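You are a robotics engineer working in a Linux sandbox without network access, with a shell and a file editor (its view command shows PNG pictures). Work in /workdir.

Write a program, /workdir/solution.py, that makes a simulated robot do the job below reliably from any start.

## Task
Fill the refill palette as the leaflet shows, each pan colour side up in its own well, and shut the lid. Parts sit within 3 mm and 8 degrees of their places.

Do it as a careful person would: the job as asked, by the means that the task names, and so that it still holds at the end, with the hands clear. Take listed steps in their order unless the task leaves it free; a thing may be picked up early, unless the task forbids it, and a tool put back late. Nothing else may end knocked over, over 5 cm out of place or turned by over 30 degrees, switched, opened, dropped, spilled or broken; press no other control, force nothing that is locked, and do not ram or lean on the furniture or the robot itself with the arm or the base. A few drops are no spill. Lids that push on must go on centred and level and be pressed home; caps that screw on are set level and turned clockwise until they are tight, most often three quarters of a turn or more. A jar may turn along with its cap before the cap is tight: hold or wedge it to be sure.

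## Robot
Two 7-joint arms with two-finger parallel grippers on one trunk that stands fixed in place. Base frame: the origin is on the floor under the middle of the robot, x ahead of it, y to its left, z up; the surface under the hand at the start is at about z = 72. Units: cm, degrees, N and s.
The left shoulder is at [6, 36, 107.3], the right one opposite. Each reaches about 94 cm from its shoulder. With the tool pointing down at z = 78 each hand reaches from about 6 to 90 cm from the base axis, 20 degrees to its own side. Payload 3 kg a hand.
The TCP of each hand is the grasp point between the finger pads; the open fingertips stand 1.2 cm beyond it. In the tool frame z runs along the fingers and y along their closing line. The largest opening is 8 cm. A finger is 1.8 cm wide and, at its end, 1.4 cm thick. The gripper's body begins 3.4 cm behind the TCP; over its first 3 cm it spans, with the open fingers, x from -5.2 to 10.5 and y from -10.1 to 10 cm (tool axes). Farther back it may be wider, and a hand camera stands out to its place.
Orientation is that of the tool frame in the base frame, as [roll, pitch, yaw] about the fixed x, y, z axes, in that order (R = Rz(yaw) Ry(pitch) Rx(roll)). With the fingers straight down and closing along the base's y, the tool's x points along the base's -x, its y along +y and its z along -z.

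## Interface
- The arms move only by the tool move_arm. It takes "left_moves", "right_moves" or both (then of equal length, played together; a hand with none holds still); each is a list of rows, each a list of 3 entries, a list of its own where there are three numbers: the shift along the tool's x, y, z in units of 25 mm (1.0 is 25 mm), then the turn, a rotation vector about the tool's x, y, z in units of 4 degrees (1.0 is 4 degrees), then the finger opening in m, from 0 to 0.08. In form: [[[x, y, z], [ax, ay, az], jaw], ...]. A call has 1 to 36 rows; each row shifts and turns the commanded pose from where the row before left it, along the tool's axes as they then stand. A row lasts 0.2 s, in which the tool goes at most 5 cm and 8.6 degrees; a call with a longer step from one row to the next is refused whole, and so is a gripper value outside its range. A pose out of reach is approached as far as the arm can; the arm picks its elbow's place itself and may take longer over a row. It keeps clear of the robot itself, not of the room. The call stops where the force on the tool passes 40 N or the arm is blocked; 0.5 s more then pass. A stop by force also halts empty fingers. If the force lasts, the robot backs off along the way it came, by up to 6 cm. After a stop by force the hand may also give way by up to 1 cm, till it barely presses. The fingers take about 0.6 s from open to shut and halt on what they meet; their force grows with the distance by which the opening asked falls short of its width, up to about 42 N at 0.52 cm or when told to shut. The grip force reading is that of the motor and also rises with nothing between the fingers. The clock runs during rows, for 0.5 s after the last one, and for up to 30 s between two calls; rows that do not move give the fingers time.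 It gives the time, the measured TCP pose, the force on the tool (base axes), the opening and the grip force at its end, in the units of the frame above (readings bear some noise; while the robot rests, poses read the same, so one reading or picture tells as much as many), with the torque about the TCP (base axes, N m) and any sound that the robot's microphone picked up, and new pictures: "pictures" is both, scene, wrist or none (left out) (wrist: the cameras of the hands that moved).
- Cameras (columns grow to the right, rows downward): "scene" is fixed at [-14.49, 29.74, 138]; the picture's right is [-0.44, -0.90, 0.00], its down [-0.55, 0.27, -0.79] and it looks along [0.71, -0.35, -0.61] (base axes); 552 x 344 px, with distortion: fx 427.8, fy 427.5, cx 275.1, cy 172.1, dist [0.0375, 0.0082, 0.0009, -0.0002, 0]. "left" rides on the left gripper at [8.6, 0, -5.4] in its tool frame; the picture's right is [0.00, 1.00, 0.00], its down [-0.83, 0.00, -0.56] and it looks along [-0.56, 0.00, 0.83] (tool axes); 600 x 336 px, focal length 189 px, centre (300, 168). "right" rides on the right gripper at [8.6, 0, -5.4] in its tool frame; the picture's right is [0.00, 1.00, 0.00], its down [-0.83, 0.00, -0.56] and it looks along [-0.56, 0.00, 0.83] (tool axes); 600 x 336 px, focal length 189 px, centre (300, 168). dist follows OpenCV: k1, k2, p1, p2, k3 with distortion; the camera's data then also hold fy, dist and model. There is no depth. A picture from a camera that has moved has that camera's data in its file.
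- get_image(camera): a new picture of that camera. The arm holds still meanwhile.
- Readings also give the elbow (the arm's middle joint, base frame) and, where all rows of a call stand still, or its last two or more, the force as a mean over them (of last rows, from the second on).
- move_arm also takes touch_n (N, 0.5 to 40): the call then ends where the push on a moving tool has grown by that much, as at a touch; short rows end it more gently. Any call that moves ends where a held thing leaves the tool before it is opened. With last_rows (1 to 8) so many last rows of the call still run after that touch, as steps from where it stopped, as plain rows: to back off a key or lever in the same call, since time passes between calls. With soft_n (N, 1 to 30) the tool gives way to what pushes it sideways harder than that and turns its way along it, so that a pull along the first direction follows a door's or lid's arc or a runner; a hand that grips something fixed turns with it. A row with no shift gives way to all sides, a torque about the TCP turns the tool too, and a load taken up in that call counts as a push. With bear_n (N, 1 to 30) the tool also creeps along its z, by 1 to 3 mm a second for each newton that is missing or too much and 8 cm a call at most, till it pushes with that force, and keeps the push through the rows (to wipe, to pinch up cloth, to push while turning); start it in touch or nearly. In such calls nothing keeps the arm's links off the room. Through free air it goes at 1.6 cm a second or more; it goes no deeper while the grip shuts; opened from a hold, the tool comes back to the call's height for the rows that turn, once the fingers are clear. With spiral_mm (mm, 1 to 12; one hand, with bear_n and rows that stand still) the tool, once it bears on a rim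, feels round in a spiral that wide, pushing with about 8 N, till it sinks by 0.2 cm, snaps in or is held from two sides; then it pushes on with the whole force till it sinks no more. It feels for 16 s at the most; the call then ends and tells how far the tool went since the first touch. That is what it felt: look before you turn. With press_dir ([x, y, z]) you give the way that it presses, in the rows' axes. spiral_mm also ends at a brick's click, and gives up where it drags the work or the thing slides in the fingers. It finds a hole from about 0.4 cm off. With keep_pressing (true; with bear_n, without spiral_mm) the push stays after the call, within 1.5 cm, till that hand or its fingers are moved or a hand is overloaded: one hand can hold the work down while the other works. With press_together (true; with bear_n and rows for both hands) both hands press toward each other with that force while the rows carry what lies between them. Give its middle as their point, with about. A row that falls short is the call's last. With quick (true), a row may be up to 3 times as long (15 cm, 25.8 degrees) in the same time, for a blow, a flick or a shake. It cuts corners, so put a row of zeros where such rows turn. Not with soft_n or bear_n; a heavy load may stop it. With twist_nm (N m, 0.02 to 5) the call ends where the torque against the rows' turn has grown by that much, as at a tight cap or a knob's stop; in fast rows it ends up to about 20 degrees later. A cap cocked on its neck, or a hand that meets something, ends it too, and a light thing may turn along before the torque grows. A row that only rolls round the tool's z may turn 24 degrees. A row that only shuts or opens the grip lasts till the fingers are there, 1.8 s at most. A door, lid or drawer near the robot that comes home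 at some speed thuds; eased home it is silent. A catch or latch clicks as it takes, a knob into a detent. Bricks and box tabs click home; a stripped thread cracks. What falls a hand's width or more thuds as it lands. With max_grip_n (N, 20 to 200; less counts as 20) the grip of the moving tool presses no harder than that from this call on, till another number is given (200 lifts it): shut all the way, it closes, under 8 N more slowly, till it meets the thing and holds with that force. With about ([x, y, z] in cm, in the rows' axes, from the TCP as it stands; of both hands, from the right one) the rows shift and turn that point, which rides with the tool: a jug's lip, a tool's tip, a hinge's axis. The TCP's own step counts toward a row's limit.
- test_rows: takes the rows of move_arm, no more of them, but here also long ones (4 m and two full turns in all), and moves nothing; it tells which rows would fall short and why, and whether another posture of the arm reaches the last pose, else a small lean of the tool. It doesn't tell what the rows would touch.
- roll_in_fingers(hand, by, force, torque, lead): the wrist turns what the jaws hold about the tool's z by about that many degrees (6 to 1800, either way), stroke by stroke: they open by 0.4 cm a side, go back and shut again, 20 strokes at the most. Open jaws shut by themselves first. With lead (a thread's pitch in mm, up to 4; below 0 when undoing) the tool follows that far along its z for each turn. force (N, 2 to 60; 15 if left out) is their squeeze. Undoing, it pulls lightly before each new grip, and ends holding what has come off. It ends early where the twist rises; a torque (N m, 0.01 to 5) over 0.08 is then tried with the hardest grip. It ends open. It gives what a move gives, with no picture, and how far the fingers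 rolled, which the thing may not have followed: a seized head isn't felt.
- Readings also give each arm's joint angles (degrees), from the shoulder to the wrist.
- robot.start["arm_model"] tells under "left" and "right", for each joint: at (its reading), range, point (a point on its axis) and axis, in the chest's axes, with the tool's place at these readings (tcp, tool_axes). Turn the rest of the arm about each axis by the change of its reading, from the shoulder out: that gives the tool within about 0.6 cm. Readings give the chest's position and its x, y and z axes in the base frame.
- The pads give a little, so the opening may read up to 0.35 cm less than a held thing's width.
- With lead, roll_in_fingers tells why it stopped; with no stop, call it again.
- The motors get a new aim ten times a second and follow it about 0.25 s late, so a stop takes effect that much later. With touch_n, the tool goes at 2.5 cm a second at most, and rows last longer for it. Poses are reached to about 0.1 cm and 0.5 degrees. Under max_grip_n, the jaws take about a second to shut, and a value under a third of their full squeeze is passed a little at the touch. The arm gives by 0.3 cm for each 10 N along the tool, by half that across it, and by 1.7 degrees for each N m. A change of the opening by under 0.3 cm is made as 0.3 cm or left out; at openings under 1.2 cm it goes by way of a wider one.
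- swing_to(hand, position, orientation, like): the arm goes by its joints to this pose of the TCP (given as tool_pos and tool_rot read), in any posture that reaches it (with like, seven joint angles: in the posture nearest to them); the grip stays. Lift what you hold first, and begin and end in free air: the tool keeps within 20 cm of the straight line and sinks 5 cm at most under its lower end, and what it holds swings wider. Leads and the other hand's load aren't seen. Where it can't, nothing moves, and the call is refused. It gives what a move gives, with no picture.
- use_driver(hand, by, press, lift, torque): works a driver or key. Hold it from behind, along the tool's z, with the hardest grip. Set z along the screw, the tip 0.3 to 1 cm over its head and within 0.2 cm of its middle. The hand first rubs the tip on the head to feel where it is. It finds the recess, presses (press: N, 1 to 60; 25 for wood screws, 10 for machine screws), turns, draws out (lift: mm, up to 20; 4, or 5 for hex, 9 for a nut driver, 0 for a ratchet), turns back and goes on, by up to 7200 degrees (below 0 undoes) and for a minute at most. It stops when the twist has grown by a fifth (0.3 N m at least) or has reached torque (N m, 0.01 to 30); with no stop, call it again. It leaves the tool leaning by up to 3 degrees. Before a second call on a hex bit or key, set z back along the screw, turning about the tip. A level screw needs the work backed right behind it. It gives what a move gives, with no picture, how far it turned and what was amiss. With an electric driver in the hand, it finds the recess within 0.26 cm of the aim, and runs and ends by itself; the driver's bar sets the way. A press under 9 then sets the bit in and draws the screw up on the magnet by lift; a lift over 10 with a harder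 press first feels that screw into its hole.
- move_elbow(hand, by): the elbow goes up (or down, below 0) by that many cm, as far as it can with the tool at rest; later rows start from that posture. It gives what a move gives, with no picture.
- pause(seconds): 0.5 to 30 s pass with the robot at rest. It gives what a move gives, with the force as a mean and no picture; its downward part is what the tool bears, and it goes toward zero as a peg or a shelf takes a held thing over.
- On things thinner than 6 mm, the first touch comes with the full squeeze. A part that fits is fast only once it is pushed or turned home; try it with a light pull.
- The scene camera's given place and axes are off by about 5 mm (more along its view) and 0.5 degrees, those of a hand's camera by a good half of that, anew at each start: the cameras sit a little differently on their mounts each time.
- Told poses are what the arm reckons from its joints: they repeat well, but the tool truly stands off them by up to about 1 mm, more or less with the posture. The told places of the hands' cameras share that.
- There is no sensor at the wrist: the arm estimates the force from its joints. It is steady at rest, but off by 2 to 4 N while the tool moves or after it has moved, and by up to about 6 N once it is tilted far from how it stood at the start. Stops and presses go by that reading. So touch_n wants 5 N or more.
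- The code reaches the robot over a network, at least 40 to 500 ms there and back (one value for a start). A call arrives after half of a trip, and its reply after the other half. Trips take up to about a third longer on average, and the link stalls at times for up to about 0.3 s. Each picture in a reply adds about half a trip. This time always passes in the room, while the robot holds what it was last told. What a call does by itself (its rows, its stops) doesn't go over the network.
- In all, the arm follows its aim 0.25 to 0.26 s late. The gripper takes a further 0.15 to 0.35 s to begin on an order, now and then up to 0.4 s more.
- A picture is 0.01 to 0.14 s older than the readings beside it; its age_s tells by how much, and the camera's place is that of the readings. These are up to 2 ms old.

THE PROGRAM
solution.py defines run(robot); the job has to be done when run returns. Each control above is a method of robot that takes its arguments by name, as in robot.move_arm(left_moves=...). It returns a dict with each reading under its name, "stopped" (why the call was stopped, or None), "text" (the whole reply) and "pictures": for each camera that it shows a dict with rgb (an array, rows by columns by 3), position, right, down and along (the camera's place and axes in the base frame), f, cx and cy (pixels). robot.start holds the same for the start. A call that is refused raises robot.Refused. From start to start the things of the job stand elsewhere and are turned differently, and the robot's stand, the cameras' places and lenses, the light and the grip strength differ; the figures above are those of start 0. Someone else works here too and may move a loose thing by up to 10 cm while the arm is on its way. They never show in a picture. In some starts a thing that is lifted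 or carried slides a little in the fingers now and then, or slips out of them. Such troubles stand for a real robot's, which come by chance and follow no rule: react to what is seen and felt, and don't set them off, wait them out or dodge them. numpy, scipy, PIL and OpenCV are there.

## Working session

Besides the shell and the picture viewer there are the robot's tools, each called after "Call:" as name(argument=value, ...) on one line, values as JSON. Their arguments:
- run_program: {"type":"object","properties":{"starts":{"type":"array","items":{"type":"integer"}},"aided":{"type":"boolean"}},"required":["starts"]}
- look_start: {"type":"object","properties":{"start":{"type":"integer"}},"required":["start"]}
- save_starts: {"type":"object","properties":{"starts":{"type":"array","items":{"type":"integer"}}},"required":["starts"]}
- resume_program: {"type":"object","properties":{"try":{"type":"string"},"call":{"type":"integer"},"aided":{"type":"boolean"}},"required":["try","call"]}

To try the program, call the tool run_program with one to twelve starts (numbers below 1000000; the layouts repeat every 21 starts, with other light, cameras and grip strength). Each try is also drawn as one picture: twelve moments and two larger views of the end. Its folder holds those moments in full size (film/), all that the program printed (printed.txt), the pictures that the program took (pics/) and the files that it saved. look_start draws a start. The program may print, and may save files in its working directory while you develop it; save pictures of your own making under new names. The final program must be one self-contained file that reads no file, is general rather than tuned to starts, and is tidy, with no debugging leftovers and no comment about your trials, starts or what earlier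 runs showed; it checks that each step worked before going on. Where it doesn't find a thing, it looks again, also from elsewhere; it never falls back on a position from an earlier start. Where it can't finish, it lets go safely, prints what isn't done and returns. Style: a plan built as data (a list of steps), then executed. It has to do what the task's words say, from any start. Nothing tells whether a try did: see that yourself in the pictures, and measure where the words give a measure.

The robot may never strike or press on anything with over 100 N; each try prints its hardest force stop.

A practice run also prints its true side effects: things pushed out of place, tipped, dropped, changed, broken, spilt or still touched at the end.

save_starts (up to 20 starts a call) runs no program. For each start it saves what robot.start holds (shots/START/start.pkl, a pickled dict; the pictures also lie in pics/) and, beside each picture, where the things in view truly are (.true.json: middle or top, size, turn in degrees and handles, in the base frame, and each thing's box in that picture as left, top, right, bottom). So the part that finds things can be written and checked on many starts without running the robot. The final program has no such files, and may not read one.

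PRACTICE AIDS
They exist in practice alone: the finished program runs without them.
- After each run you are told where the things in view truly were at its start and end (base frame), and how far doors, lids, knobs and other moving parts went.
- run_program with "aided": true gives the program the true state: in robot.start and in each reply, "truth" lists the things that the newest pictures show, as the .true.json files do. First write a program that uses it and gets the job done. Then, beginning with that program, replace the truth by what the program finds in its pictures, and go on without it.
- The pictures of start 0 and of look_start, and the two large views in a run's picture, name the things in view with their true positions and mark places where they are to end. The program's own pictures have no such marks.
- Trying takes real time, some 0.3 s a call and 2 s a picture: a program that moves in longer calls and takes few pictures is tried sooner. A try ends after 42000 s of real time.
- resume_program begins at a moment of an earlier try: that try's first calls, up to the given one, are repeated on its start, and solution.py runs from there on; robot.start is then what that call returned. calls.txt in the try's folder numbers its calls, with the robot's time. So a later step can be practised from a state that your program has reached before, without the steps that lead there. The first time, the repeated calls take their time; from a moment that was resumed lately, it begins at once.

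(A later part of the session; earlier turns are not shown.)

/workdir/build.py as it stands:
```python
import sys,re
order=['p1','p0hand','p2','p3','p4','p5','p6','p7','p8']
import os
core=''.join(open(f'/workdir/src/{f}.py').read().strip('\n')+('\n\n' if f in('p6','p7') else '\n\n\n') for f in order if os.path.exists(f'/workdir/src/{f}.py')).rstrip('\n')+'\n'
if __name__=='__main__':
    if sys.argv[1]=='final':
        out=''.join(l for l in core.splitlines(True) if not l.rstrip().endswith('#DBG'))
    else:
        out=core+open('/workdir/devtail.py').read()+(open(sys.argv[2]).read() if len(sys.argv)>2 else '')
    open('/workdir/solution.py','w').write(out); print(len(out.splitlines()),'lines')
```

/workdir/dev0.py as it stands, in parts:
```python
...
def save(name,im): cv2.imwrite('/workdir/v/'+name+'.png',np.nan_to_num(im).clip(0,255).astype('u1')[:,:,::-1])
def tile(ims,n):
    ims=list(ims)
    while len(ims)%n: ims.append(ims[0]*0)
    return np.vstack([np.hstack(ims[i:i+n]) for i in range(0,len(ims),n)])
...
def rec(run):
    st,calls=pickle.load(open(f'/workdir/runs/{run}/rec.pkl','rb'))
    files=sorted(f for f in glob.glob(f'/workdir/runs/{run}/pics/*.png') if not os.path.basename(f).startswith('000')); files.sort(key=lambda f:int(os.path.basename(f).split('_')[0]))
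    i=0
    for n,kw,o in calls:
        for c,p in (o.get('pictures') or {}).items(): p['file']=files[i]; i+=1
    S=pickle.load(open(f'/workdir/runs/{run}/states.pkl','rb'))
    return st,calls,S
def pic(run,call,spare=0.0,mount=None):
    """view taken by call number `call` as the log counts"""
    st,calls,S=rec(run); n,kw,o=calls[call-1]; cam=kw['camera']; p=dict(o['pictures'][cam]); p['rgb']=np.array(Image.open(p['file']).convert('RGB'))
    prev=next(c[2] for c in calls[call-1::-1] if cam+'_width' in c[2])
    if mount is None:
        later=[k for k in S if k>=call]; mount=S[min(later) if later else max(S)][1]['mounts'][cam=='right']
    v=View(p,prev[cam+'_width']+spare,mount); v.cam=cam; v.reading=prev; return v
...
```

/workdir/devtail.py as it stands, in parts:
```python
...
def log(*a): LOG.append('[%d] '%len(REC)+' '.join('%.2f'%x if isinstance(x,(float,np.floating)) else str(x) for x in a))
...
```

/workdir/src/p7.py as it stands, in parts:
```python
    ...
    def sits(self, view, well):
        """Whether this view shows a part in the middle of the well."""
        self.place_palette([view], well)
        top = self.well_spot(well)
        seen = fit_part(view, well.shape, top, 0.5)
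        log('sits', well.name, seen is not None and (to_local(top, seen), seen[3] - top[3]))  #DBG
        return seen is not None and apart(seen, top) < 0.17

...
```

```bash
cd /workdir; ./rs 014 | awk '!/no hand gets a view/ || c++<2'
```

```text
== 014_start1
[94] lid now 54.84
[94] STAGE orange pan right G0,0 8 [52.75 -14.35 73.48 238. 0.] [64. 14. 73.48 238. 0.] 18.98
[110] STAGE pink pan left G0,0 0 [58.6 -18.4 73.48 70. 0.] [56. 14. 73.48 70. 0.] 17.97
[126] STAGE bronzer left G0,0 0 [43.9 -15.25 73.48 45. 0.] [72. 14. 73.48 45. 0.] 19.58
[147] lid now 112.19
[154] SLIP orange pan [58.77 2.25 77.94 76.57 -7.7] 
[154] TROUBLE orange pan the part slipped out
[160] FOUND orange pan (([60.51, 10.93, 73.02, -4.44]), 73.04007388012693)
[200] FOUND orange pan (([55.84, -4.67, 73.65, 176.63]), 72.65)
[223] FOUND red pan (([51.93, -4.43, 73.65, 176.7]), 72.65)
[256] STAGE green pan right G0,0 -8 [80.05 -16.6 73.48 212. 0.] [72. 2. 73.48 192. 0.] 19.35
[268] SLIP green pan [72.07 2.02 77.15 247.7 -0.1] 
[268] TROUBLE green pan the part slipped out
[275] FOUND green pan (([72.07, 2.07, 72.92, 73.73]), 72.9868549986799)
[308] FOUND green pan (([64.58, -1.15, 73.65, 176.89]), 72.65)
[308] STAGE teal pan left G35,0 8 [89.5 11.45 73.78 -22. 35.] [78. 12. 73.78 18. 35.] 26.79
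[412] TROUBLE teal pan it does not go into its well
[484] FOUND blue pan (([56.44, -0.72, 73.65, 176.87]), 72.65)
[484] STAGE purple pan right G0,0 0 [74.65 -13.3 73.48 360. 0.] [72. 2. 73.48 380. 0.] 17.71
[570] FOUND grey pan (([48.45, -0.27, 73.65, 176.67]), 72.65)
[593] FOUND black pan (([44.45, -0.06, 73.65, 176.59]), 72.65)
[593] STAGE first applicator left G28,0 -12 [37.3 -11.35 73.66 73. 28.] [54. 16. 73.66 73. 28.] 24.32
[669] FOUND highlighter (([63.63, 3.02, 73.65, 176.59]), 72.65)
[676] SLIP rose blush [52.4 7.47 77.9 267.6 -0.2] 
[676] TROUBLE rose blush the part slipped out
[684] FOUND rose blush (([49.59, 10.57, 72.96, 10.2]), 72.97519793011658)
[746] play left 28 [55.2 7.75 75.33 86.4 0.1] err [-0.01 0.03 2.28 -0.04 0.1] 0.00 [-2.1, 0.2, 3.5] 
[752] lid now 0.40
[754] real 1025.26 cpu 104.25
== 014_start3
[151] FOUND yellow pan (([63.32, 7.82, 73.65, 250.28]), 72.65)
[181] lid now 56.80
[181] STAGE red pan left G-18,0 0 [83.8 8.6 73.7 130. -18.] [82. 8. 73.7 130. -18.] 23.03
[193] STAGE green pan left G0,0 0 [73.75 2.3 73.48 0. 0.] [46. -14. 73.48 0. 0.] 18.22
[205] STAGE blue pan right G-10,0 45 [82.9 -14.35 73.62 175. -10.] [78. -14. 73.62 175. -10.] 26.34
[217] STAGE black pan right G0,0 0 [71.35 -8.65 73.48 150. 0.] [68. -20. 73.48 150. 0.] 16.12
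[241] lid now 109.98
[408] FOUND purple pan (([57.08, 1.86, 73.65, 249.96]), 72.65)
[411] TROUBLE grey pan it was not where it had been
[419] FOUND grey pan (([73.81, -17.9 , 72.94, 11.5]), 72.95991299033311)
[559] play left 27 [49.83 7.01 75.33 -19.3 -0.2] err [-0.02 0.09 2.28 0.06 -0.2] 0.00 [-2.3, 0.8, 2.2] 
[565] lid now 0.66
[566] real 958.02 cpu 109.33
== 014_start7
[63] lid now 54.46
[63] STAGE white pan left G0,0 0 [69.1 25.4 73.48 70. 0.] [72. 38. 73.48 70. 0.] 16.04
[74] STAGE pink pan left G-10,0 0 [82.45 10.25 73.62 150. -10.] [62. -6. 73.62 170. -10.] 20.75
[86] STAGE brown pan left G20,0 0 [85.6 21.65 73.72 40. 20.] [82. 38. 73.72 40. 20.] 18.99
[97] STAGE green pan left G10,0 0 [75.7 28.4 73.62 130. 10.] [78. 42. 73.62 130. 10.] 19.30
[108] STAGE teal pan left G0,0 0 [79.45 22.25 73.48 90. 0.] [82. 22. 73.48 70. 0.] 16.35
[119] STAGE blue pan left G0,0 0 [80.5 15.5 73.48 0. 0.] [56. 0. 73.48 0. 0.] 18.23
[141] lid now 112.29
[162] SLIP yellow pan [81.88 30.65 77.44 244.69 -3.7] 
[162] TROUBLE yellow pan the part slipped out
[169] FOUND yellow pan (([82.13, 31.04, 72.98, 62.5]), 73.08684529120848)
[200] SLIP orange pan [58.62 14.57 78.17 219.86 -8.1] 
[200] TROUBLE orange pan the part slipped out
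[207] FOUND orange pan (([58.51, 10.58, 73.6 , 45.99]), 73.68359754596352)
[207] STAGE orange pan left G20,0 0 [58.51 10.58 74.44 45.99 20.] [72. 2. 73.84 45.99 20.] 27.43
[242] FOUND orange pan (([59.98, 19.88, 73.65, 320.06]), 72.65)
[242] STAGE red pan left G-18,0 0 [89.35 41.15 73.7 180. -18.] [82. 32. 73.7 140. -18.] 22.41
[284] FOUND red pan (([63.11, 17.26, 73.65, 320.07]), 72.65)
[403] TROUBLE black pan it was not where it had been
[411] FOUND black pan (([66.98, 27.3 , 73.05, 81.83]), 73.13196101435241)
[421] lid now 55.03
[421] STAGE black pan left G0,0 0 [66.98 27.3 73.48 81.83 0.] [76. 34. 73.48 81.83 0.] 15.72
[444] lid now 112.48
[489] FOUND first applicator (([49.31, 13.94, 73.55, 320.34]), 72.65)
[498] SLIP second applicator [58.26 6.46 75.15 140.2 0.2] 
[498] TROUBLE second applicator the part slipped out
[506] FOUND second applicator (([58.23, 6.47, 73.39, 139.84]), 73.67145240132814)
[506] STAGE second applicator left G10,0 0 [58.23 6.47 74.42 139.84 10.] [54. 0. 73.94 139.84 10.] 30.02
[539] FOUND second applicator (([58.25, 6.51, 73.55, 320.28]), 72.65)
[590] FOUND peach blush (([58.09, 10.83, 73.84, 7.85]), 74.05043388446403)
[590] STAGE peach blush left G0,0 0 [58.09 10.83 74.44 22.85 0.] [52. 4. 73.6 22.85 0.] 21.62
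[622] FOUND peach blush (([58.04, 10.89, 73.82, 10.84]), 74.02159665670487)
[622] STAGE peach blush left G20,0 0 [58.04 10.89 74.66 205.84 20.] [50. 6. 73.84 205.84 20.] 22.38
[639] SLIP peach blush [58.09 10.92 78.12 50.3 0.2] 
[639] TROUBLE peach blush the part slipped out
[662] TROUBLE peach blush it was not where it had been
[693] TROUBLE peach blush it was not where it had been
[717] TROUBLE peach blush it was not where it had been
[751] TROUBLE peach blush it was not where it had been
[796] FOUND peach blush None
[796] TROUBLE peach blush the peach blush is not to be seen
[819] TROUBLE peach blush it was not where it had been
 if len(REC)>=CAP: raise RuntimeError('call cap')
RuntimeError: call cap
[900] real 1573.04 cpu 276.76
== 014_start9
[43] STAGE white pan left G42,0 0 [83.35 -3.1 73.77 0. 42.] [80. 16. 73.77 20. 42.] 27.94
[109] FOUND white pan (([61.47, -3.93, 73.65, 176.08]), 72.65)
[136] FOUND yellow pan (([57.38, -3.64, 73.65, 176.09]), 72.65)
[159] FOUND orange pan (([53.28, -3.36, 73.65, 176.06]), 72.65)
[184] FOUND red pan (([49.22, -3.09, 73.65, 176.01]), 72.65)
[194] lid now 57.02
[194] STAGE pink pan right G0,0 0 [64.9 -15.1 73.48 230. 0.] [52. 16. 73.48 230. 0.] 17.67
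[202] SLIP pink pan [61.86 -5.28 86.15 229.8 -0.1] 
[202] TROUBLE pink pan the part slipped out
[202] TROUBLE pink pan no hand gets a view of it
[202] TROUBLE pink pan no hand gets a view of it
[244] real 447.91 cpu 66.72
```

```bash
cd /workdir && cat > sq <<'E'
#!/bin/bash
# sq RUN : one line per seating
/workdir/lg $1 ${2:-0} ${3:-9999} 'SEAT|down|sits|held |seated\?' | python3 -c "
import sys,re
o=''
for l in sys.stdin:
    n=re.findall(r'-?\d+\.?\d*',l)
    if ' SEAT ' in l: o+='\n'+' '.join(l.split()[:3])[:12]+' '+re.search(r'(left|right)',l)[1][0]+re.search(r'G\S+',l)[0]
    elif 'held now' in l: o+=' now(%s,%s)'%(n[5],n[6])
    elif ' held ' in l: o+=' dz%s'%n[7]
    elif ' down ' in l: o+=' %s@%s,%s'%(n[3],n[6].replace('0.','.'),n[7].replace('0.','.'))
    elif ' sits ' in l: o+=' sits(%s)'%(','.join(n[1:3]) if len(n)>2 else 'F')
    elif 'True' in l or 'False' in l: o+=' ?%s'%('Y' if 'True' in l else 'N(%s)'%','.join(n[1:6]))
print(o)"
E
chmod +x sq; ./sq 014_start1; ./sq 014_start9; ./sq 014_start7 0 640
```

```text
[46] SEAT wh lG-8,0.4 dz-0.04 now(-0.04,-0.04) -0.03@0,0 sits(0.,-0.)
[67] SEAT ye lG-8,0.4 dz0.02 now(0.,0.01) -0.@0,0 sits(-0.03,-0.06) dz-0.01 dz-0.01 dz0.02
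[147] SEAT o lG-8,0.4 dz0.04 dz318.70
[160] SEAT o lG-8,0.4 dz-0.03 now(-0.06,0.01) 0.29@0,0 0.34@.13,0 0.31@-.13,0 -0.07@0,.13 ?Y
[200] SEAT r lG-8,0.4 dz0.04 now(0.,0.03) 0.3@0,0 -0.02@.13,0 ?Y
[223] SEAT p lG-8,0.4 dz-0.02 now(-0.08,0.02) -0.01@0,0 sits(0.03,-0.09)
[239] SEAT b lG-8,0.4 dz-0.04 now(0.11,-0.01) -0.01@0,0 sits(0.05,-0.03) dz-0.02 dz486.70
[275] SEAT g lG0,0 dz-0.01 now(0.19,-0.02) 0.37@0,0 0.02@.13,0 ?Y dz-0.02
[326] SEAT t lG0,0 dz-0.05 now(0.32,0.03) 0.74@0,0 0.73@.13,0 0.72@-.13,0 0.71@0,.13 0.7@0,-.13 0.51@.26,0 0.72@-.26,0 0.61@.13,.13 0.71@-.13,-.13 0.66@.13,-.13 0.68@-.13,.13 0.2@.4,0 0.68@-.4,0
[418] SEAT t lG0,0 dz-0.06 now(-0.04,0.04) -0.01@0,0 sits(0.,-0.03)
[434] SEAT b lG-8,0.4 dz0.07 now(0.05,0.03) 0.32@0,0 0.31@.13,0 0.45@-.13,0 0.36@0,.13 0.4@0,-.13 0.49@.26,0 0.48@-.26,0 -0.01@.13,.13 ?Y dz0.03
[500] SEAT p lG0,0 dz0.01 now(-0.06,0.01) -0.01@0,0 sits(0.04,-0.04)
[520] SEAT g lG12,0 dz-0.01 now(0.16,0.05) 0.67@0,0 0.48@.13,0 0.64@-.13,0 0.63@0,.13 0.63@0,-.13 0.11@.26,0 ?Y
[570] SEAT b lG-8,0.4 dz-0.02 now(0.17,-0.01) 0.34@0,0 0.01@.13,0 ?Y dz-0.
[607] SEAT f lG0,0 dz0.02 now(0.08,-0.01) 0.04@0,0 sits(-0.02,-0.14)
[622] SEAT s lG-8,0.4 dz0.04 now(0.01,0.03) -0.02@0,0 sits(0.03,-0.11)
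[638] SEAT h rG0,0 dz0.05 now(0.03,0.04) 0.36@0,0 -0.01@.13,0 ?Y
[669] SEAT r rG0,0 dz0.04 dz1055.30
[684] SEAT r rG0,0 dz0.06 now(-0.03,0.04) 0.01@0,0 sits(-0.05,-0.)
[700] SEAT p rG0,0 dz0.01 now(-0.06,0.04) -0.01@0,0 sits(0.,0.07)
[716] SEAT b lG0,0 dz0.03 now(-0.01,0.01) -0.02@0,0 sits(0.03,0.1) ?Y ?Y ?Y ?Y ?Y ?Y ?Y ?Y ?Y ?Y ?Y ?Y ?Y ?Y ?Y ?Y ?Y ?Y
 dz-0.02
[58] SEAT wh lG-8,0.4 dz-0.01 now(0.25,0.) 0.58@0,0 0.5@.13,0 0.6@-.13,0 0.51@0,.13 0.5@0,-.13 0.06@.26,0 ?Y
[109] SEAT y lG-8,0.4 dz0.08 now(0.,-0.) 0.34@0,0 -0.01@.13,0 ?Y
[136] SEAT o lG-8,0.4 dz-0.02 now(0.09,0.03) 0.37@0,0 0.05@.13,0 ?Y
[159] SEAT r lG-8,0.4 dz0.04 now(0.15,0.) 0.38@0,0 0.@.13,0 ?Y dz0.01 dz426.90 ?Y ?Y ?Y ?N(0.01,-0.03,-0.,0.27,0.49) ?Y ?Y ?Y ?Y ?Y ?Y ?Y ?Y ?Y ?Y ?Y ?Y
 dz-0.08 dz0.12 dz0.01 dz-0.05 dz-0.01 dz0.01
[141] SEAT w lG-8,0.4 dz0.01 -0.01@0,0 sits(0.02,0.01)
[156] SEAT y lG-4,0.4 dz0.03 dz409.60
[169] SEAT y lG-4,0.4 dz-0.06 -0.@0,0 sits(0.02,-0.07)
[190] SEAT o lG-8,0.4 dz0.05 dz475.60 dz0.18
[217] SEAT o lG-8,0.4 dz-0.12 0.09@0,0 ?Y dz-0.04
[254] SEAT r lG-4,0.4 dz-0.02 now(0.16,-0.03) 0.42@0,0 0.03@.13,0 ?Y
[284] SEAT p lG-8,0.4 dz0.02 -0.01@0,0 sits(0.03,0.02)
[301] SEAT b lG-8,0.4 dz0.03 -0.01@0,0 sits(0.09,-0.07)
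[317] SEAT g lG0,0 dz-0.07 now(0.01,-0.02) 0.03@0,0 sits(-0.03,-0.01)
[332] SEAT t lG0,0 dz-0.04 -0.@0,0 sits(0.01,-0.05)
[350] SEAT b lG0,0 dz-0.06 now(0.15,0.01) 0.02@0,0 sits(0.06,0.02)
[367] SEAT p lG0,0 dz0.01 now(0.06,-0.02) -0.@0,0 sits(0.07,0.03)
[383] SEAT g lG0,0 dz-0.04 0.03@0,0 sits(0.02,0.08)
[400] SEAT b lG-8,0.4 dz0.04
[444] SEAT b lG0,0 dz0. now(-0.01,0.02) 0.@0,0 sits(0.05,0.02)
[461] SEAT f lG0,0 dz0.04 now(-0.14,-0.) 0.25@0,0 0.06@.13,0 ?Y
[489] SEAT s lG0,0 dz-0.01 now(0.12,0.01) dz1048.10 ?N(0.03,-0.07,-0.17,0.13,0.55) dz0.4
[517] SEAT s lG0,0 dz0.02 now(0.03,0.01) 0.05@0,0 sits(F) ?Y
[539] SEAT h lG0,0 dz0.04 -0.03@0,0 sits(0.01,0.01)
[555] SEAT r lG0,0 dz0.09 now(0.04,0.06) 0.02@0,0 sits(-0.02,0.03)
[570] SEAT p lG0,0 dz-0.07 now(0.06,0.01) 0.17@0,0 ?N(0.,0.,0.19,0.40,0.67) dz-0.04
[601] SEAT p lG0,0 dz0.01 now(0.01,0.03) 0.22@0,0 0.19@.13,0 ?N(-0.05,0.02,0.18,0.37,0.66) dz-0.03
[632] SEAT p lG0,0 dz-0.03 dz1303.50
```

```bash
cd /workdir && W=175 ./lg 014_start7 639 700 'candidate|FOUND|TROUBLE|SEAT|STAGE|found|survey|seated|again' | cut -c1-175; ./lg 014_start9 190 244 'stop|way|PUSH' | grep -v 'TOUCH' | cut -c1-200 | tail -12; grep -n -i 'stopped' runs/014_start9/log.txt | grep -v 'changed by as much' | cut -c1-260; python - <<'E'
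from dev0 import *
run='014_start7'; st,calls,S=rec(run)
im=[i+1 for i,c in enumerate(calls) if c[0]=='get_image' and 639<i<665]; print(im)
print([(t['name'],t['centre'],t['tilt']) for t in calls[im[0]-1][2]['truth'] if 'peach' in t['name']])
save('a',tile([pic(run,i).rgb for i in im[:3]+im[-1:]],2))
E
```

```text
[639] TROUBLE set the peach blush into its well the part slipped out
[645] seated finds peach blush [(0.11, 0.5)]
[645] candidate [58.69 20.37 74.65 0.] 0.19 0.10 [58.46 20.09 74.51 14.72] 75.04 0.12
[645] candidate [63.49 17.52 74.15 0.] 0.12 0.28 [63.11 17.69 73.73 9.86] 74.40 0.19
[645] candidate [46.39 11.67 73. 0.] 0.10 0.40 [47.2 11.38 72.66 20.83] 72.94 0.16
[645] candidate [54.79 3.42 73. 0.] 0.10 0.44 [54.62 3.16 72.45 12.16] 72.67 0.12
[645] candidate [55.99 4.47 73. 0.] 0.12 0.46 [56.01 4.91 72.95 11.53] 73.61 0.16
[659] survey [57.75 15. 72.65 321.] 0.96
[659] found [57.75 15. 72.65 320.] 111.86 [84.25 -3.5 72. -131.31] 46 {'pea': ([58.4, -26.9, 73.0, 0.0], 0.14, 0.42), 'bro': ([66.1, -12.4, 73.0, 0.0], 0.39, 0.06)}
[659] found [57.75 15. 72.65 320.] 111.86 [84.25 -3.5 72. -131.31] 46 {'pea': ([58.4, -26.9, 73.0, 0.0], 0.14, 0.42), 'bro': ([66.1, -12.4, 73.0, 0.0], 0.39, 0.06)}
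[659] SEAT peach blush right G0,0 [58.45 -26.95 73.78 225. 0.] [58.04 10.84 74.43 230. 0.] 8.88
[662] TROUBLE set the peach blush into its well it was not where it had been
[670] seated finds peach blush None
[670] candidate [51.85 -26.8 73. 0.] 0.19 0.44 [51.69 -26.8 72.87 11.07] 73.36 0.15
[670] candidate [55.45 -35.5 73. 0.] 0.12 0.41 [55.84 -34.69 73.78 -0.04] 74.49 0.10
[670] candidate [53.05 -29.8 73. 0.] 0.14 0.45 [53.23 -29.74 73.24 -4.5] 73.85 0.09
[670] candidate [55.45 -33.7 73. 0.] 0.11 0.41 [55.46 -34.21 73.48 24.8] 73.59 0.09
[670] candidate [65.65 -35.05 73. 0.] 0.11 0.42 [65.77 -35.33 72.65 0.64] 73.80 0.14
[670] candidate [60.55 -35.5 73. 0.] 0.14 0.45 [61.28 -34.88 72.39 -8.48] 73.38 0.15
[691] survey [57.75 15. 72.65 321.] 0.96
[691] found [57.75 15. 72.65 320.5] 111.88 [83.75 -4. 72. -131.19] 34 {'pea': ([22.8, 0.4, 73.0, 0.0], 0.19, 0.42), 'bro': ([66.0, -12.4, 73.0, 0.0], 0.33, 0.06)}
[691] found [57.75 15. 72.65 320.5] 111.88 [83.75 -4. 72. -131.19] 34 {'pea': ([22.8, 0.4, 73.0, 0.0], 0.19, 0.42), 'bro': ([66.0, -12.4, 73.0, 0.0], 0.33, 0.06)}
[691] SEAT peach blush left G0,0 [22.75 0.35 73.78 15. 0.] [58.08 10.84 74.43 50.5 0.] 8.75
[693] TROUBLE set the peach blush into its well it was not where it had been
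[699] seated finds peach blush None
[699] candidate [25.6 -1.75 73. 0.] 0.16 0.41 [25.47 -1.48 72.92 7.21] 73.48 0.14
[699] candidate [25.6 -6.4 73. 0.] 0.15 0.41 [25.55 -6.93 73.01 12.04] 73.73 0.10
[699] candidate [19.15 -7.75 73. 0.] 0.14 0.40 [18.83 -7.52 73.37 4.55] 74.16 0.13
[699] candidate [26.95 -4.3 73. 0.] 0.13 0.39 [26.62 -3.74 73.76 1.51] 75.28 0.10
[699] candidate [21.4 -10.9 73. 0.] 0.12 0.39 [21.16 -10.96 72.83 5.21] 72.97 0.09
[699] candidate [21.85 -9.7 73. 0.] 0.13 0.40 [21.95 -8.95 73.54 -10.35] 74.86 0.07
[223] way [[52.0, 2.1, 94.2, 100.7, -0.0], [52.0, 2.1, 86.2, 15.0, 0.0]]
[225] way [[50.9, 4.4, 90.7, 22.0, -0.2], [50.9, 4.4, 90.7, 105.0, 0.0]]
[227] way [[50.9, 4.4, 90.7, 105.0, 0.0]]
[229] way [[51.0, 4.4, 90.7, 70.2, -0.1], [52.0, 2.1, 86.2, 15.0, 0.0]]
[231] way [[51.2, 2.2, 94.2, 64.2, 0.2], [51.2, 2.2, 86.2, 150.0, 0.0]]
[233] way [[52.9, 4.2, 90.7, 143.1, 0.3], [52.9, 4.2, 90.7, 60.0, 0.0]]
[235] way [[52.9, 4.2, 90.7, 60.0, 0.0]]
[237] way [[51.9, 3.0, 88.0, 143.4, 0.0], [51.2, 2.2, 86.2, 150.0, 0.0]]
[239] way [[51.6, 2.1, 94.2, 18.2, -0.0], [52.0, 2.1, 86.2, 15.0, 0.0]]
[241] way [[50.9, 4.5, 90.7, 22.0, -0.1], [50.9, 4.5, 90.7, 105.0, 0.0]]
[243] STEP take the hands away
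[243] way [[34.0, 35.0, 114.0, 180.0, 0.0]]
284:[176] jaws 2.82 3.50 0.30 stopped in row 3 (left hand): the force on the tool passed its limit at 40 N (the readings are from after the stop); the commanded pose is now the measured one [48.97 -2.57 74.47 86.29 -7.6 ]
336:[202] SLIP pink pan [ 61.86  -5.28  86.15 229.8   -0.1 ] stopped in row 6 (right hand): the held thing left the tool; the commanded pose is now the measured one 426.90
[641, 643, 645, 647, 649, 651, 653, 655, 657, 659, 662, 664]
[('peach blush pan', [59.4, 9.3, 73.6], 180)]
```

View /workdir/v/a.png

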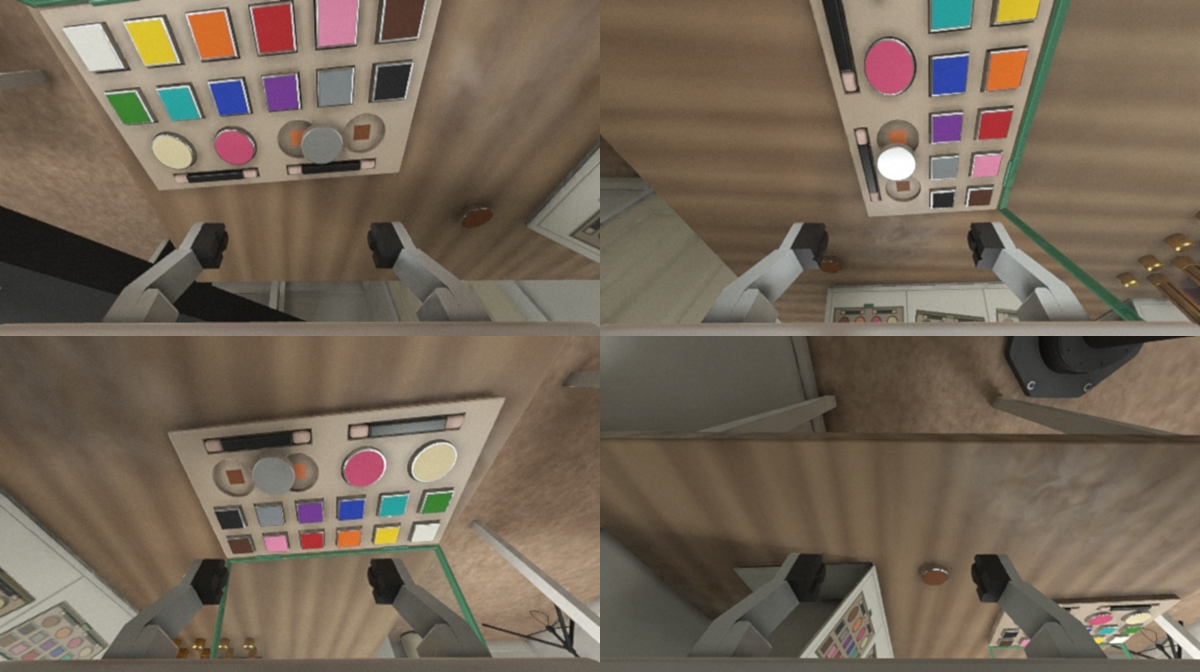

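```bash
cd /workdir && W=150 ./lg 014_start9 170 178 'play|jaws|down' | cut -c1-150;  python - <<'E'
from dev0 import *
st,calls,S=rec('014_start9')
for i in (175,176,177):
    n,kw,o=calls[i-1]; print(i,np.round([r[0]+[r[2]] for r in kw['left_moves']],3).tolist()[:4],o['left_width'],o['left_grasp_force'],o['left_wrist_force'],o['left_tool_pos'],o['time_s'])
# release widths over all runs
import collections
for r in ('014_start1','014_start3','014_start7','014_start9'):
    print(r,[m[1] for m in (re.search(r'jaws 2.82 (\S+)',l) for l in open(f'runs/{r}/log.txt')) if m])
E
for r in 013_start18 014_start1 014_start7 014_start9; do grep -c 'held \[' runs/$r/log.txt; done
```

```text
[170] play left 1 [49.24 -2.84 75.35 86.46 -8.2] err [0.04 -0.04 -0.02 0.4 -0.3] 2.51 [0.5, 0.8, -1.1] t 351.10 sw 3.52 ey 20.39 twist -0.67 
[171] play left 1 [49.22 -2.86 75.35 85.97 -7.5] err [0.02 -0.06 -0.02 -0.08 0.4] 2.51 [-0.7, -0.3, 0.7] t 352.20 sw 3.03 ey 20.20 twist -0.83 
[172] play left 8 [49.16 -2.75 74.95 85.91 -7.9] err [-0.04 0.05 0.53 -0.14 -0.] 2.51 [-0.6, -0.3, -1.0] stopped in row 5 (left hand): the force on th
[172] down [-0.04 0.05 0.38 -0.14 -0.] (0, 0)
[173] play left 1 [49.21 -2.81 75.39 85.93 -7.9] err [0.05 -0.06 0.04 0.01 -0.] 2.51 [0.8, -0.7, -2.6] t 355.30 sw 3.27 ey 20.28 twist -0.64 
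[174] play left 1 [49.22 -2.66 75.36 86.01 -7.9] err [0.01 0.01 -0.01 -0.04 0.] 2.51 [0.5, -0.9, -1.8] t 356.40 sw 3.32 ey 20.41 twist -0.71 
[175] play left 7 [49.21 -2.63 74.57 85.91 -7.9] err [0. 0.04 0.15 -0.14 -0.] 2.51 [0.4, -0.5, 1.9] t 358.70 sw 3.49 ey 20.21 twist -0.44 
[175] down [0. 0.04 0. -0.14 -0.] (0.13, 0)
[176] jaws 2.82 3.50 0.30 stopped in row 3 (left hand): the force on the tool passed its limit at 40 N (the readings are from after the stop) [48.97 -
[177] jaws 2.82 2.81 0.70 None [49.09 -2.62 74.47 86.29 -7.6]
[178] play left 4 [49.01 -2.56 78.14 86.3 -7.7] err [-0.08 0.06 -0.03 0.01 -0.1] 2.79 [-0.8, -0.9, -2.1] t 363.80 sw 2.84 ey 21.29 twist -0.73 
175 [[0.007, -0.001, 0.054, 0.0], [0.007, -0.001, 0.054, 0.0], [0.007, -0.001, 0.054, 0.0], [0.007, -0.001, 0.054, 0.0]] 2.51 17.7 [0.4, -0.5, 1.9] [49.21, -2.63, 74.57] 358.7
176 [[0.0, -0.04, 0.0, 0.028], [0.0, 0.0, 0.0, 0.028], [0.0, 0.0, 0.0, 0.028], [0.0, 0.0, 0.0, 0.028]] 3.5 0.3 [-2.9, 0.2, -1.0] [48.97, -2.57, 74.47] 360.1
177 [[0.0, 0.0, 0.0, 0.028], [0.0, 0.0, 0.0, 0.028], [0.0, 0.0, 0.0, 0.028], [0.0, 0.0, 0.0, 0.028]] 2.81 0.7 [0.1, -0.1, -0.9] [49.09, -2.62, 74.47] 362.2
014_start1 ['2.77', '2.85', '2.81', '2.85', '2.81', '2.85', '2.81', '2.85', '2.81', '2.81', '2.81', '2.81']
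014_start3 ['2.81', '2.81', '2.81', '2.81', '2.81', '2.81', '2.81', '2.81', '2.85', '2.85', '2.85', '2.85']
014_start7 ['2.80', '2.83', '2.80', '2.80', '2.88', '2.83', '2.80', '2.83', '2.85', '2.80', '2.85', '2.83']
014_start9 ['2.81', '2.81', '2.81', '3.50', '2.81']
23
28
35
6
```

```bash
cd /workdir && cat > t12.py <<'E'
import re,sys,glob,numpy as np
for r in sorted(sum((glob.glob('runs/'+p+'*') for p in sys.argv[1:]),[])):
    L=open(r+'/log.txt').read().splitlines(); out=[]; kind=None; held=False
    for l in L:
        if ' SEAT ' in l or ' STAGE ' in l: kind=l.split()[1][:2].lower()+':'+l.split()[2][:3]
        if re.match(r'\[\d+\] held \[',l): held=True
        elif held and ' way ' in l:
            w=np.array(eval(l.split(' way ')[1])); held=False
            out.append('%s%s'%('' if len(w)==1 else kind+'/%d='%len(w),'.' if len(w)==1 else '%.0f'%(w[:,2].max()-78)))
    print(r[5:],' '.join(out))
E
python t12.py 013 014; grep -h ' SLIP ' runs/01[234]*/log.txt | sed -E 's/stopped in (row [0-9]+).*; the comm.* one/\1/; s/ +/ /g' | cut -c1-100;  python - <<'E'
from dev0 import *
for run,c in (('014_start7',639),('014_start7',200),('013_start18',292),('014_start9',202),('014_start7',162),('014_start1',268)):
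    st,calls,S=rec(run); n,kw,o=calls[c-1]; k=[k for k in kw if k.endswith('moves')][0]; print(run,c,len(kw[k]),o['time_s']-calls[c-2][2]['time_s'],o['heard'] if 'heard' in o else None)
E
```

```text
013_start0 . . st:ora/3=13 . . . . . . . . . . . . se:fir/2=0 se:sec/2=0 se:hig/3=20 se:ros/2=20 . se:bro/3=14 se:bro/3=14 se:bro/3=8
013_start18 . . . . . . . . . se:blu/2=0 . . . . . . . . . . . se:bro/3=0 .
014_start1 . . st:ora/3=19 st:pin/3=13 st:bro/3=13 . . . . . st:gre/3=-1 . . . . . . . se:gre/2=0 . st:fir/3=-1 . . . . . se:pea/2=0 .
014_start3 se:whi/3=0 se:yel/3=0 . . st:gre/3=13 . . se:red/3=14 se:pin/3=14 se:bro/3=14 . . se:blu/3=14 . se:gre/3=20 se:bla/3=8 . . . . . .
014_start7 . st:pin/3=13 . . . st:blu/3=13 se:whi/3=20 . se:yel/3=14 . . . . se:red/3=14 . se:bro/3=20 se:gre/3=0 se:tea/3=14 . . se:gre/3=20 . se:bla/3=14 . . . . . . . . . . . .
014_start9 . . . . . st:pin/3=13
[66] SLIP yellow pan [ 66.39 -4.75 78.1 102.61 -8.2 ] row 12 149.70
[381] SLIP first applicator [ 60.92 -8.85 75.49 286.4 -0. ] row 1 790.30
[292] SLIP black pan [43.95 -9.23 78.04 87.3 0.3 ] row 14 538.30
[429] SLIP bronzer [30.85 -7.4 78.07 26.9 -0. ] row 7 783.00
[154] SLIP orange pan [58.77 2.25 77.94 76.57 -7.7 ] row 6 318.70
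[268] SLIP green pan [ 72.07 2.02 77.15 247.7 -0.1 ] row 15 486.70
[676] SLIP rose blush [ 52.4 7.47 77.9 267.6 -0.2 ] row 6 1055.30
[162] SLIP yellow pan [ 81.88 30.65 77.44 244.69 -3.7 ] row 4 409.60
[200] SLIP orange pan [ 58.62 14.57 78.17 219.86 -8.1 ] row 11 475.60
[498] SLIP second applicator [ 58.26 6.46 75.15 140.2 0.2 ] row 4 1048.10
[639] SLIP peach blush [58.09 10.92 78.12 50.3 0.2 ] row 5 1303.50
[202] SLIP pink pan [ 61.86 -5.28 86.15 229.8 -0.1 ] row 6 426.90
014_start7 639 5 2.0 None
014_start7 200 14 3.1000000000000227 None
013_start18 292 14 3.7999999999999545 None
014_start9 202 22 2.599999999999966 None
014_start7 162 4 1.6000000000000227 None
014_start1 268 23 3.8000000000000114 None
```

```bash
cd /workdir && wc -l src/*.py && cat src/p1.py src/p0hand.py
```

```text
    5 src/p0hand.py
  208 src/p1.py
  455 src/p2.py
  202 src/p3.py
   84 src/p4.py
  162 src/p5.py
  270 src/p6.py
  221 src/p7.py
  148 src/p8.py
 1755 total
"""Fill the refill palette and shut its lid.

Units are cm and degrees. A "spot" is (x, y, z, yaw) of a thing. The palette's
own frame has its origin in the middle of the tray and +y toward the hinge.
"""
import copy
from dataclasses import dataclass, replace
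from functools import partial

import cv2
import numpy as np
from scipy import ndimage
from scipy.optimize import least_squares, linear_sum_assignment
from scipy.spatial import ConvexHull
from scipy.spatial.transform import Rotation

# ------------------------------------------------------------------ the things

TABLE = 72.0
FLOOR = TABLE + 0.65                   # floor of the wells
DECK = TABLE + 1.15                    # top of the tray
TRAY = np.array([12.8, 7.6])           # half sizes of the tray
TRAY_COLOUR = np.array([192.0, 171.0, 150.0])
STICK_COLOUR = (55, 52, 49)
TABLE_SHADE = 0.75                     # brightness of the table against the tray
LID_LENGTH, LID_DEPTH, LID_TAB = 15.2, 0.9, 0.9
PUSH_RADIUS = 13.8                     # from the hinge to where the fingertips push the lid
FINGERTIPS = np.array([0.9, 1.42])     # half sizes of the shut fingertips
LEAFLET_WIDTH, LEAFLET_LENGTH, LEAFLET_LEAN = 42.0, 30.0, 30.0


@dataclass(frozen=True)
class Shape:
    name: str
    half: tuple       # half length and half width
    face: tuple       # the same for its plain face
    height: float
    period: float     # the turn after which it looks the same; 0 for any
    chip: float       # half size of the colour chip in its well


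SQUARE = Shape("square", (1.3, 1.3), (1.18, 1.18), 1.0, 90.0, 0.52)
ROUND = Shape("round", (1.8, 1.8), (1.68, 1.68), 1.0, 0.0, 0.72)
STICK = Shape("stick", (4.2, 0.45), (2.9, 0.45), 0.9, 180.0, 0.0)


@dataclass(frozen=True)
class Well:
    name: str
    shape: Shape
    place: tuple
    colour: tuple


def row_of_wells(shape, pitch, y, colours):
    middle = (len(colours) - 1) / 2
    return [Well(name, shape, ((i - middle) * pitch, y), colour)
            for i, (name, colour) in enumerate(colours.items())]


# The leaflet's layout, in the leaflet's order of work.
WELLS = (
    row_of_wells(SQUARE, 4.1, 5.2, {
        "white pan": (225, 217, 206), "yellow pan": (224, 200, 66), "orange pan": (215, 115, 55),
        "red pan": (180, 57, 58), "pink pan": (210, 134, 158), "brown pan": (91, 63, 52)})
    + row_of_wells(SQUARE, 4.1, 1.2, {
        "green pan": (75, 139, 61), "teal pan": (59, 169, 165), "blue pan": (56, 75, 164),
        "purple pan": (121, 66, 140), "grey pan": (139, 137, 134), "black pan": (51, 49, 46)})
    + row_of_wells(STICK, 11.6, -6.2, {"first applicator": STICK_COLOUR, "second applicator": STICK_COLOUR})
    + row_of_wells(ROUND, 5.8, -3.0, {
        "highlighter": (231, 214, 175), "rose blush": (210, 90, 123),
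        "peach blush": (227, 138, 87), "bronzer": (140, 84, 55)}))
CHIPPED = [well for well in WELLS if well.shape.chip]

# -------------------------------------------------------------------- geometry


def turned(axis, degrees):
    """Rotation matrices about 'x', 'y' or 'z', for any array of angles."""
    angle = np.radians(degrees)
    i = "xyz".index(axis)
    j, k = (i + 1) % 3, (i + 2) % 3
    matrix = np.zeros(np.shape(angle) + (3, 3))
    matrix[..., i, i] = 1
    matrix[..., j, j] = matrix[..., k, k] = np.cos(angle)
    matrix[..., k, j] = np.sin(angle)
    matrix[..., j, k] = -np.sin(angle)
    return matrix


def wrap(angle, period=360.0):
    """The angle's equivalent nearest to zero; a period of 0 makes all angles alike."""
    return (angle + period / 2) % period - period / 2 if period else angle * 0.0


def bearing(vectors):
    return np.degrees(np.arctan2(vectors[..., 1], vectors[..., 0]))


def unit(vectors):
    return vectors / np.maximum(np.linalg.norm(vectors, axis=-1, keepdims=True), 1e-9)


def to_world(spot, local):
    """Points given in a spot's frame, with or without a height, in the base frame."""
    local = np.asarray(local, float)
    return local @ turned("z", spot[3]).T[:local.shape[-1]] + spot[:3]


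def to_local(spot, points):
    return (np.asarray(points)[..., :3] - spot[:3]) @ turned("z", spot[3])


def spot_in(spot, place, z):
    """The spot at a place of another spot's frame, at height z."""
    return np.array([*to_world(spot, place)[:2], z, spot[3]])


def at_height(spot, z):
    return np.array([spot[0], spot[1], z, spot[3]])


def apart(a, b):
    return float(np.hypot(a[0] - b[0], a[1] - b[1]))


def outline(half, circular=False):
    """Points and outward normals along an outline, in four runs of equal length."""
    quarter = np.linspace(-1, 1, 12)
    if circular:
        angle = np.radians((np.arange(4)[:, None] * 90 + quarter * 41.25).ravel())
        normals = np.c_[np.cos(angle), np.sin(angle)]
        return normals * half[0], normals
    normals = np.repeat([[1.0, 0], [0, 1], [-1, 0], [0, -1]], len(quarter), axis=0)
    along = normals[:, ::-1] * [-1, 1] * np.tile(quarter, 4)[:, None]
    return normals * half + along * (np.array(half) - 0.15), normals


@dataclass
class Box:
    middle: np.ndarray
    axes: np.ndarray
    half: np.ndarray

    @classmethod
    def spanning(cls, origin, axes, low, high):
        low, high = np.array(low, float), np.array(high, float)
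        return cls(origin + axes @ (low + high) / 2, axes, (high - low) / 2)

    @classmethod
    def standing(cls, spot, half):
        """From the table up to the spot's height."""
        return cls.spanning(spot[:3], turned("z", spot[3]), (-half[0], -half[1], TABLE - spot[2]), (*half, 0))

    def distance(self, points):
        beyond = np.abs((points - self.middle) @ self.axes) - self.half
        return np.linalg.norm(np.maximum(beyond, 0), axis=-1) + np.minimum(beyond.max(-1), 0)

    def corners(self):
        signs = np.array([(x, y, z) for x in (-1, 1) for y in (-1, 1) for z in (-1, 1)])
        return self.middle + (signs * self.half) @ self.axes.T


def lid_frame(palette, angle):
    """The hinge's middle, and axes along the hinge, from the lid's free edge to the hinge and out of its top."""
    return to_world(at_height(palette, DECK), (0, TRAY[1])), turned("z", palette[3]) @ turned("x", -angle)


def lid_box(palette, angle):
    return Box.spanning(*lid_frame(palette, angle), (-TRAY[0], -LID_LENGTH, 0), (TRAY[0], 0, LID_DEPTH))


def lid_boxes(palette, angle):
    """The pane, the four bars of its frame and the tab."""
    frame, x, y, z = lid_frame(palette, angle), TRAY[0], -LID_LENGTH, LID_DEPTH
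    return [Box.spanning(*frame, low, high) for low, high in (
        ((-x, y, z - 0.25), (x, 0, z)), ((-x, y, 0), (x, y + 0.4, z)), ((-x, -0.4, 0), (x, 0, z)),
        ((-x, y, 0), (0.4 - x, 0, z)), ((x - 0.4, y, 0), (x, 0, z)), ((-1.7, y - LID_TAB, 0.3), (1.7, y, z)))]


def lid_pushes(palette, angles, heading):
    """Poses at which shut fingertips that point down lead the lid through these angles."""
    side = np.sign(angles[0] - angles[-1])    # 1 from behind the lid, -1 from before it
    rim = LID_LENGTH + LID_TAB
    reach = np.interp(angles, (5, 35), (rim - 0.4, PUSH_RADIUS))    # the catch is pressed at the very edge
    radii = np.c_[np.linspace(reach, rim, 24).T, np.tile((LID_LENGTH, rim), (len(angles), 1))]
    depths = np.r_[np.full(24, LID_DEPTH), 0, 0.3]
    cos, sin = np.cos(np.radians(angles))[:, None], np.sin(np.radians(angles))[:, None]
    back, up = depths * sin - radii * cos, radii * sin + depths * cos
    tip = np.minimum(up[:, :1], up[:, -2:-1]) if side < 0 else up[:, :1]
    finger = np.abs(turned("z", heading - palette[3])[1, :2]) @ FINGERTIPS
    y = TRAY[1] + side * (np.where(up >= tip, side * back, -np.inf).max(1) + finger)
    tcps = to_world(at_height(palette, DECK), np.c_[0 * y, y, tip + 1.2])
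    return np.c_[tcps, np.full(len(y), heading), 0 * y]


def leaflet_axes(yaw):
    """Along the foot, up the sheet and out of its printed side."""
    return turned("z", yaw) @ turned("x", 90 - LEAFLET_LEAN)


def leaflet_box(foot, thickness):
    return Box.spanning(foot[:3], leaflet_axes(foot[3]),
                        (-LEAFLET_WIDTH / 2, 0, -thickness), (LEAFLET_WIDTH / 2, LEAFLET_LENGTH, 0))


def apart_all(points, spot):
    return np.linalg.norm(points[:, :2] - spot[:2], axis=1)
CAMERA = np.array([8.6, 0.0, -5.4])
CAMERA_AXES = np.array([[0, 1, 0], [-0.829, 0, -0.559], [-0.559, 0, 0.829]]).T
FINGER_BLOCKS = [[(x, y, z) for x in (-1.05, 1.05) for y, z in side] for side in (
    [(-0.15, 1.35), (1.6, 1.35), (-0.15, -1.0), (1.9, -1.0)],
    [(0.3, -0.6), (1.9, -0.6), (0.6, -3.8), (3.0, -3.8)])]
```

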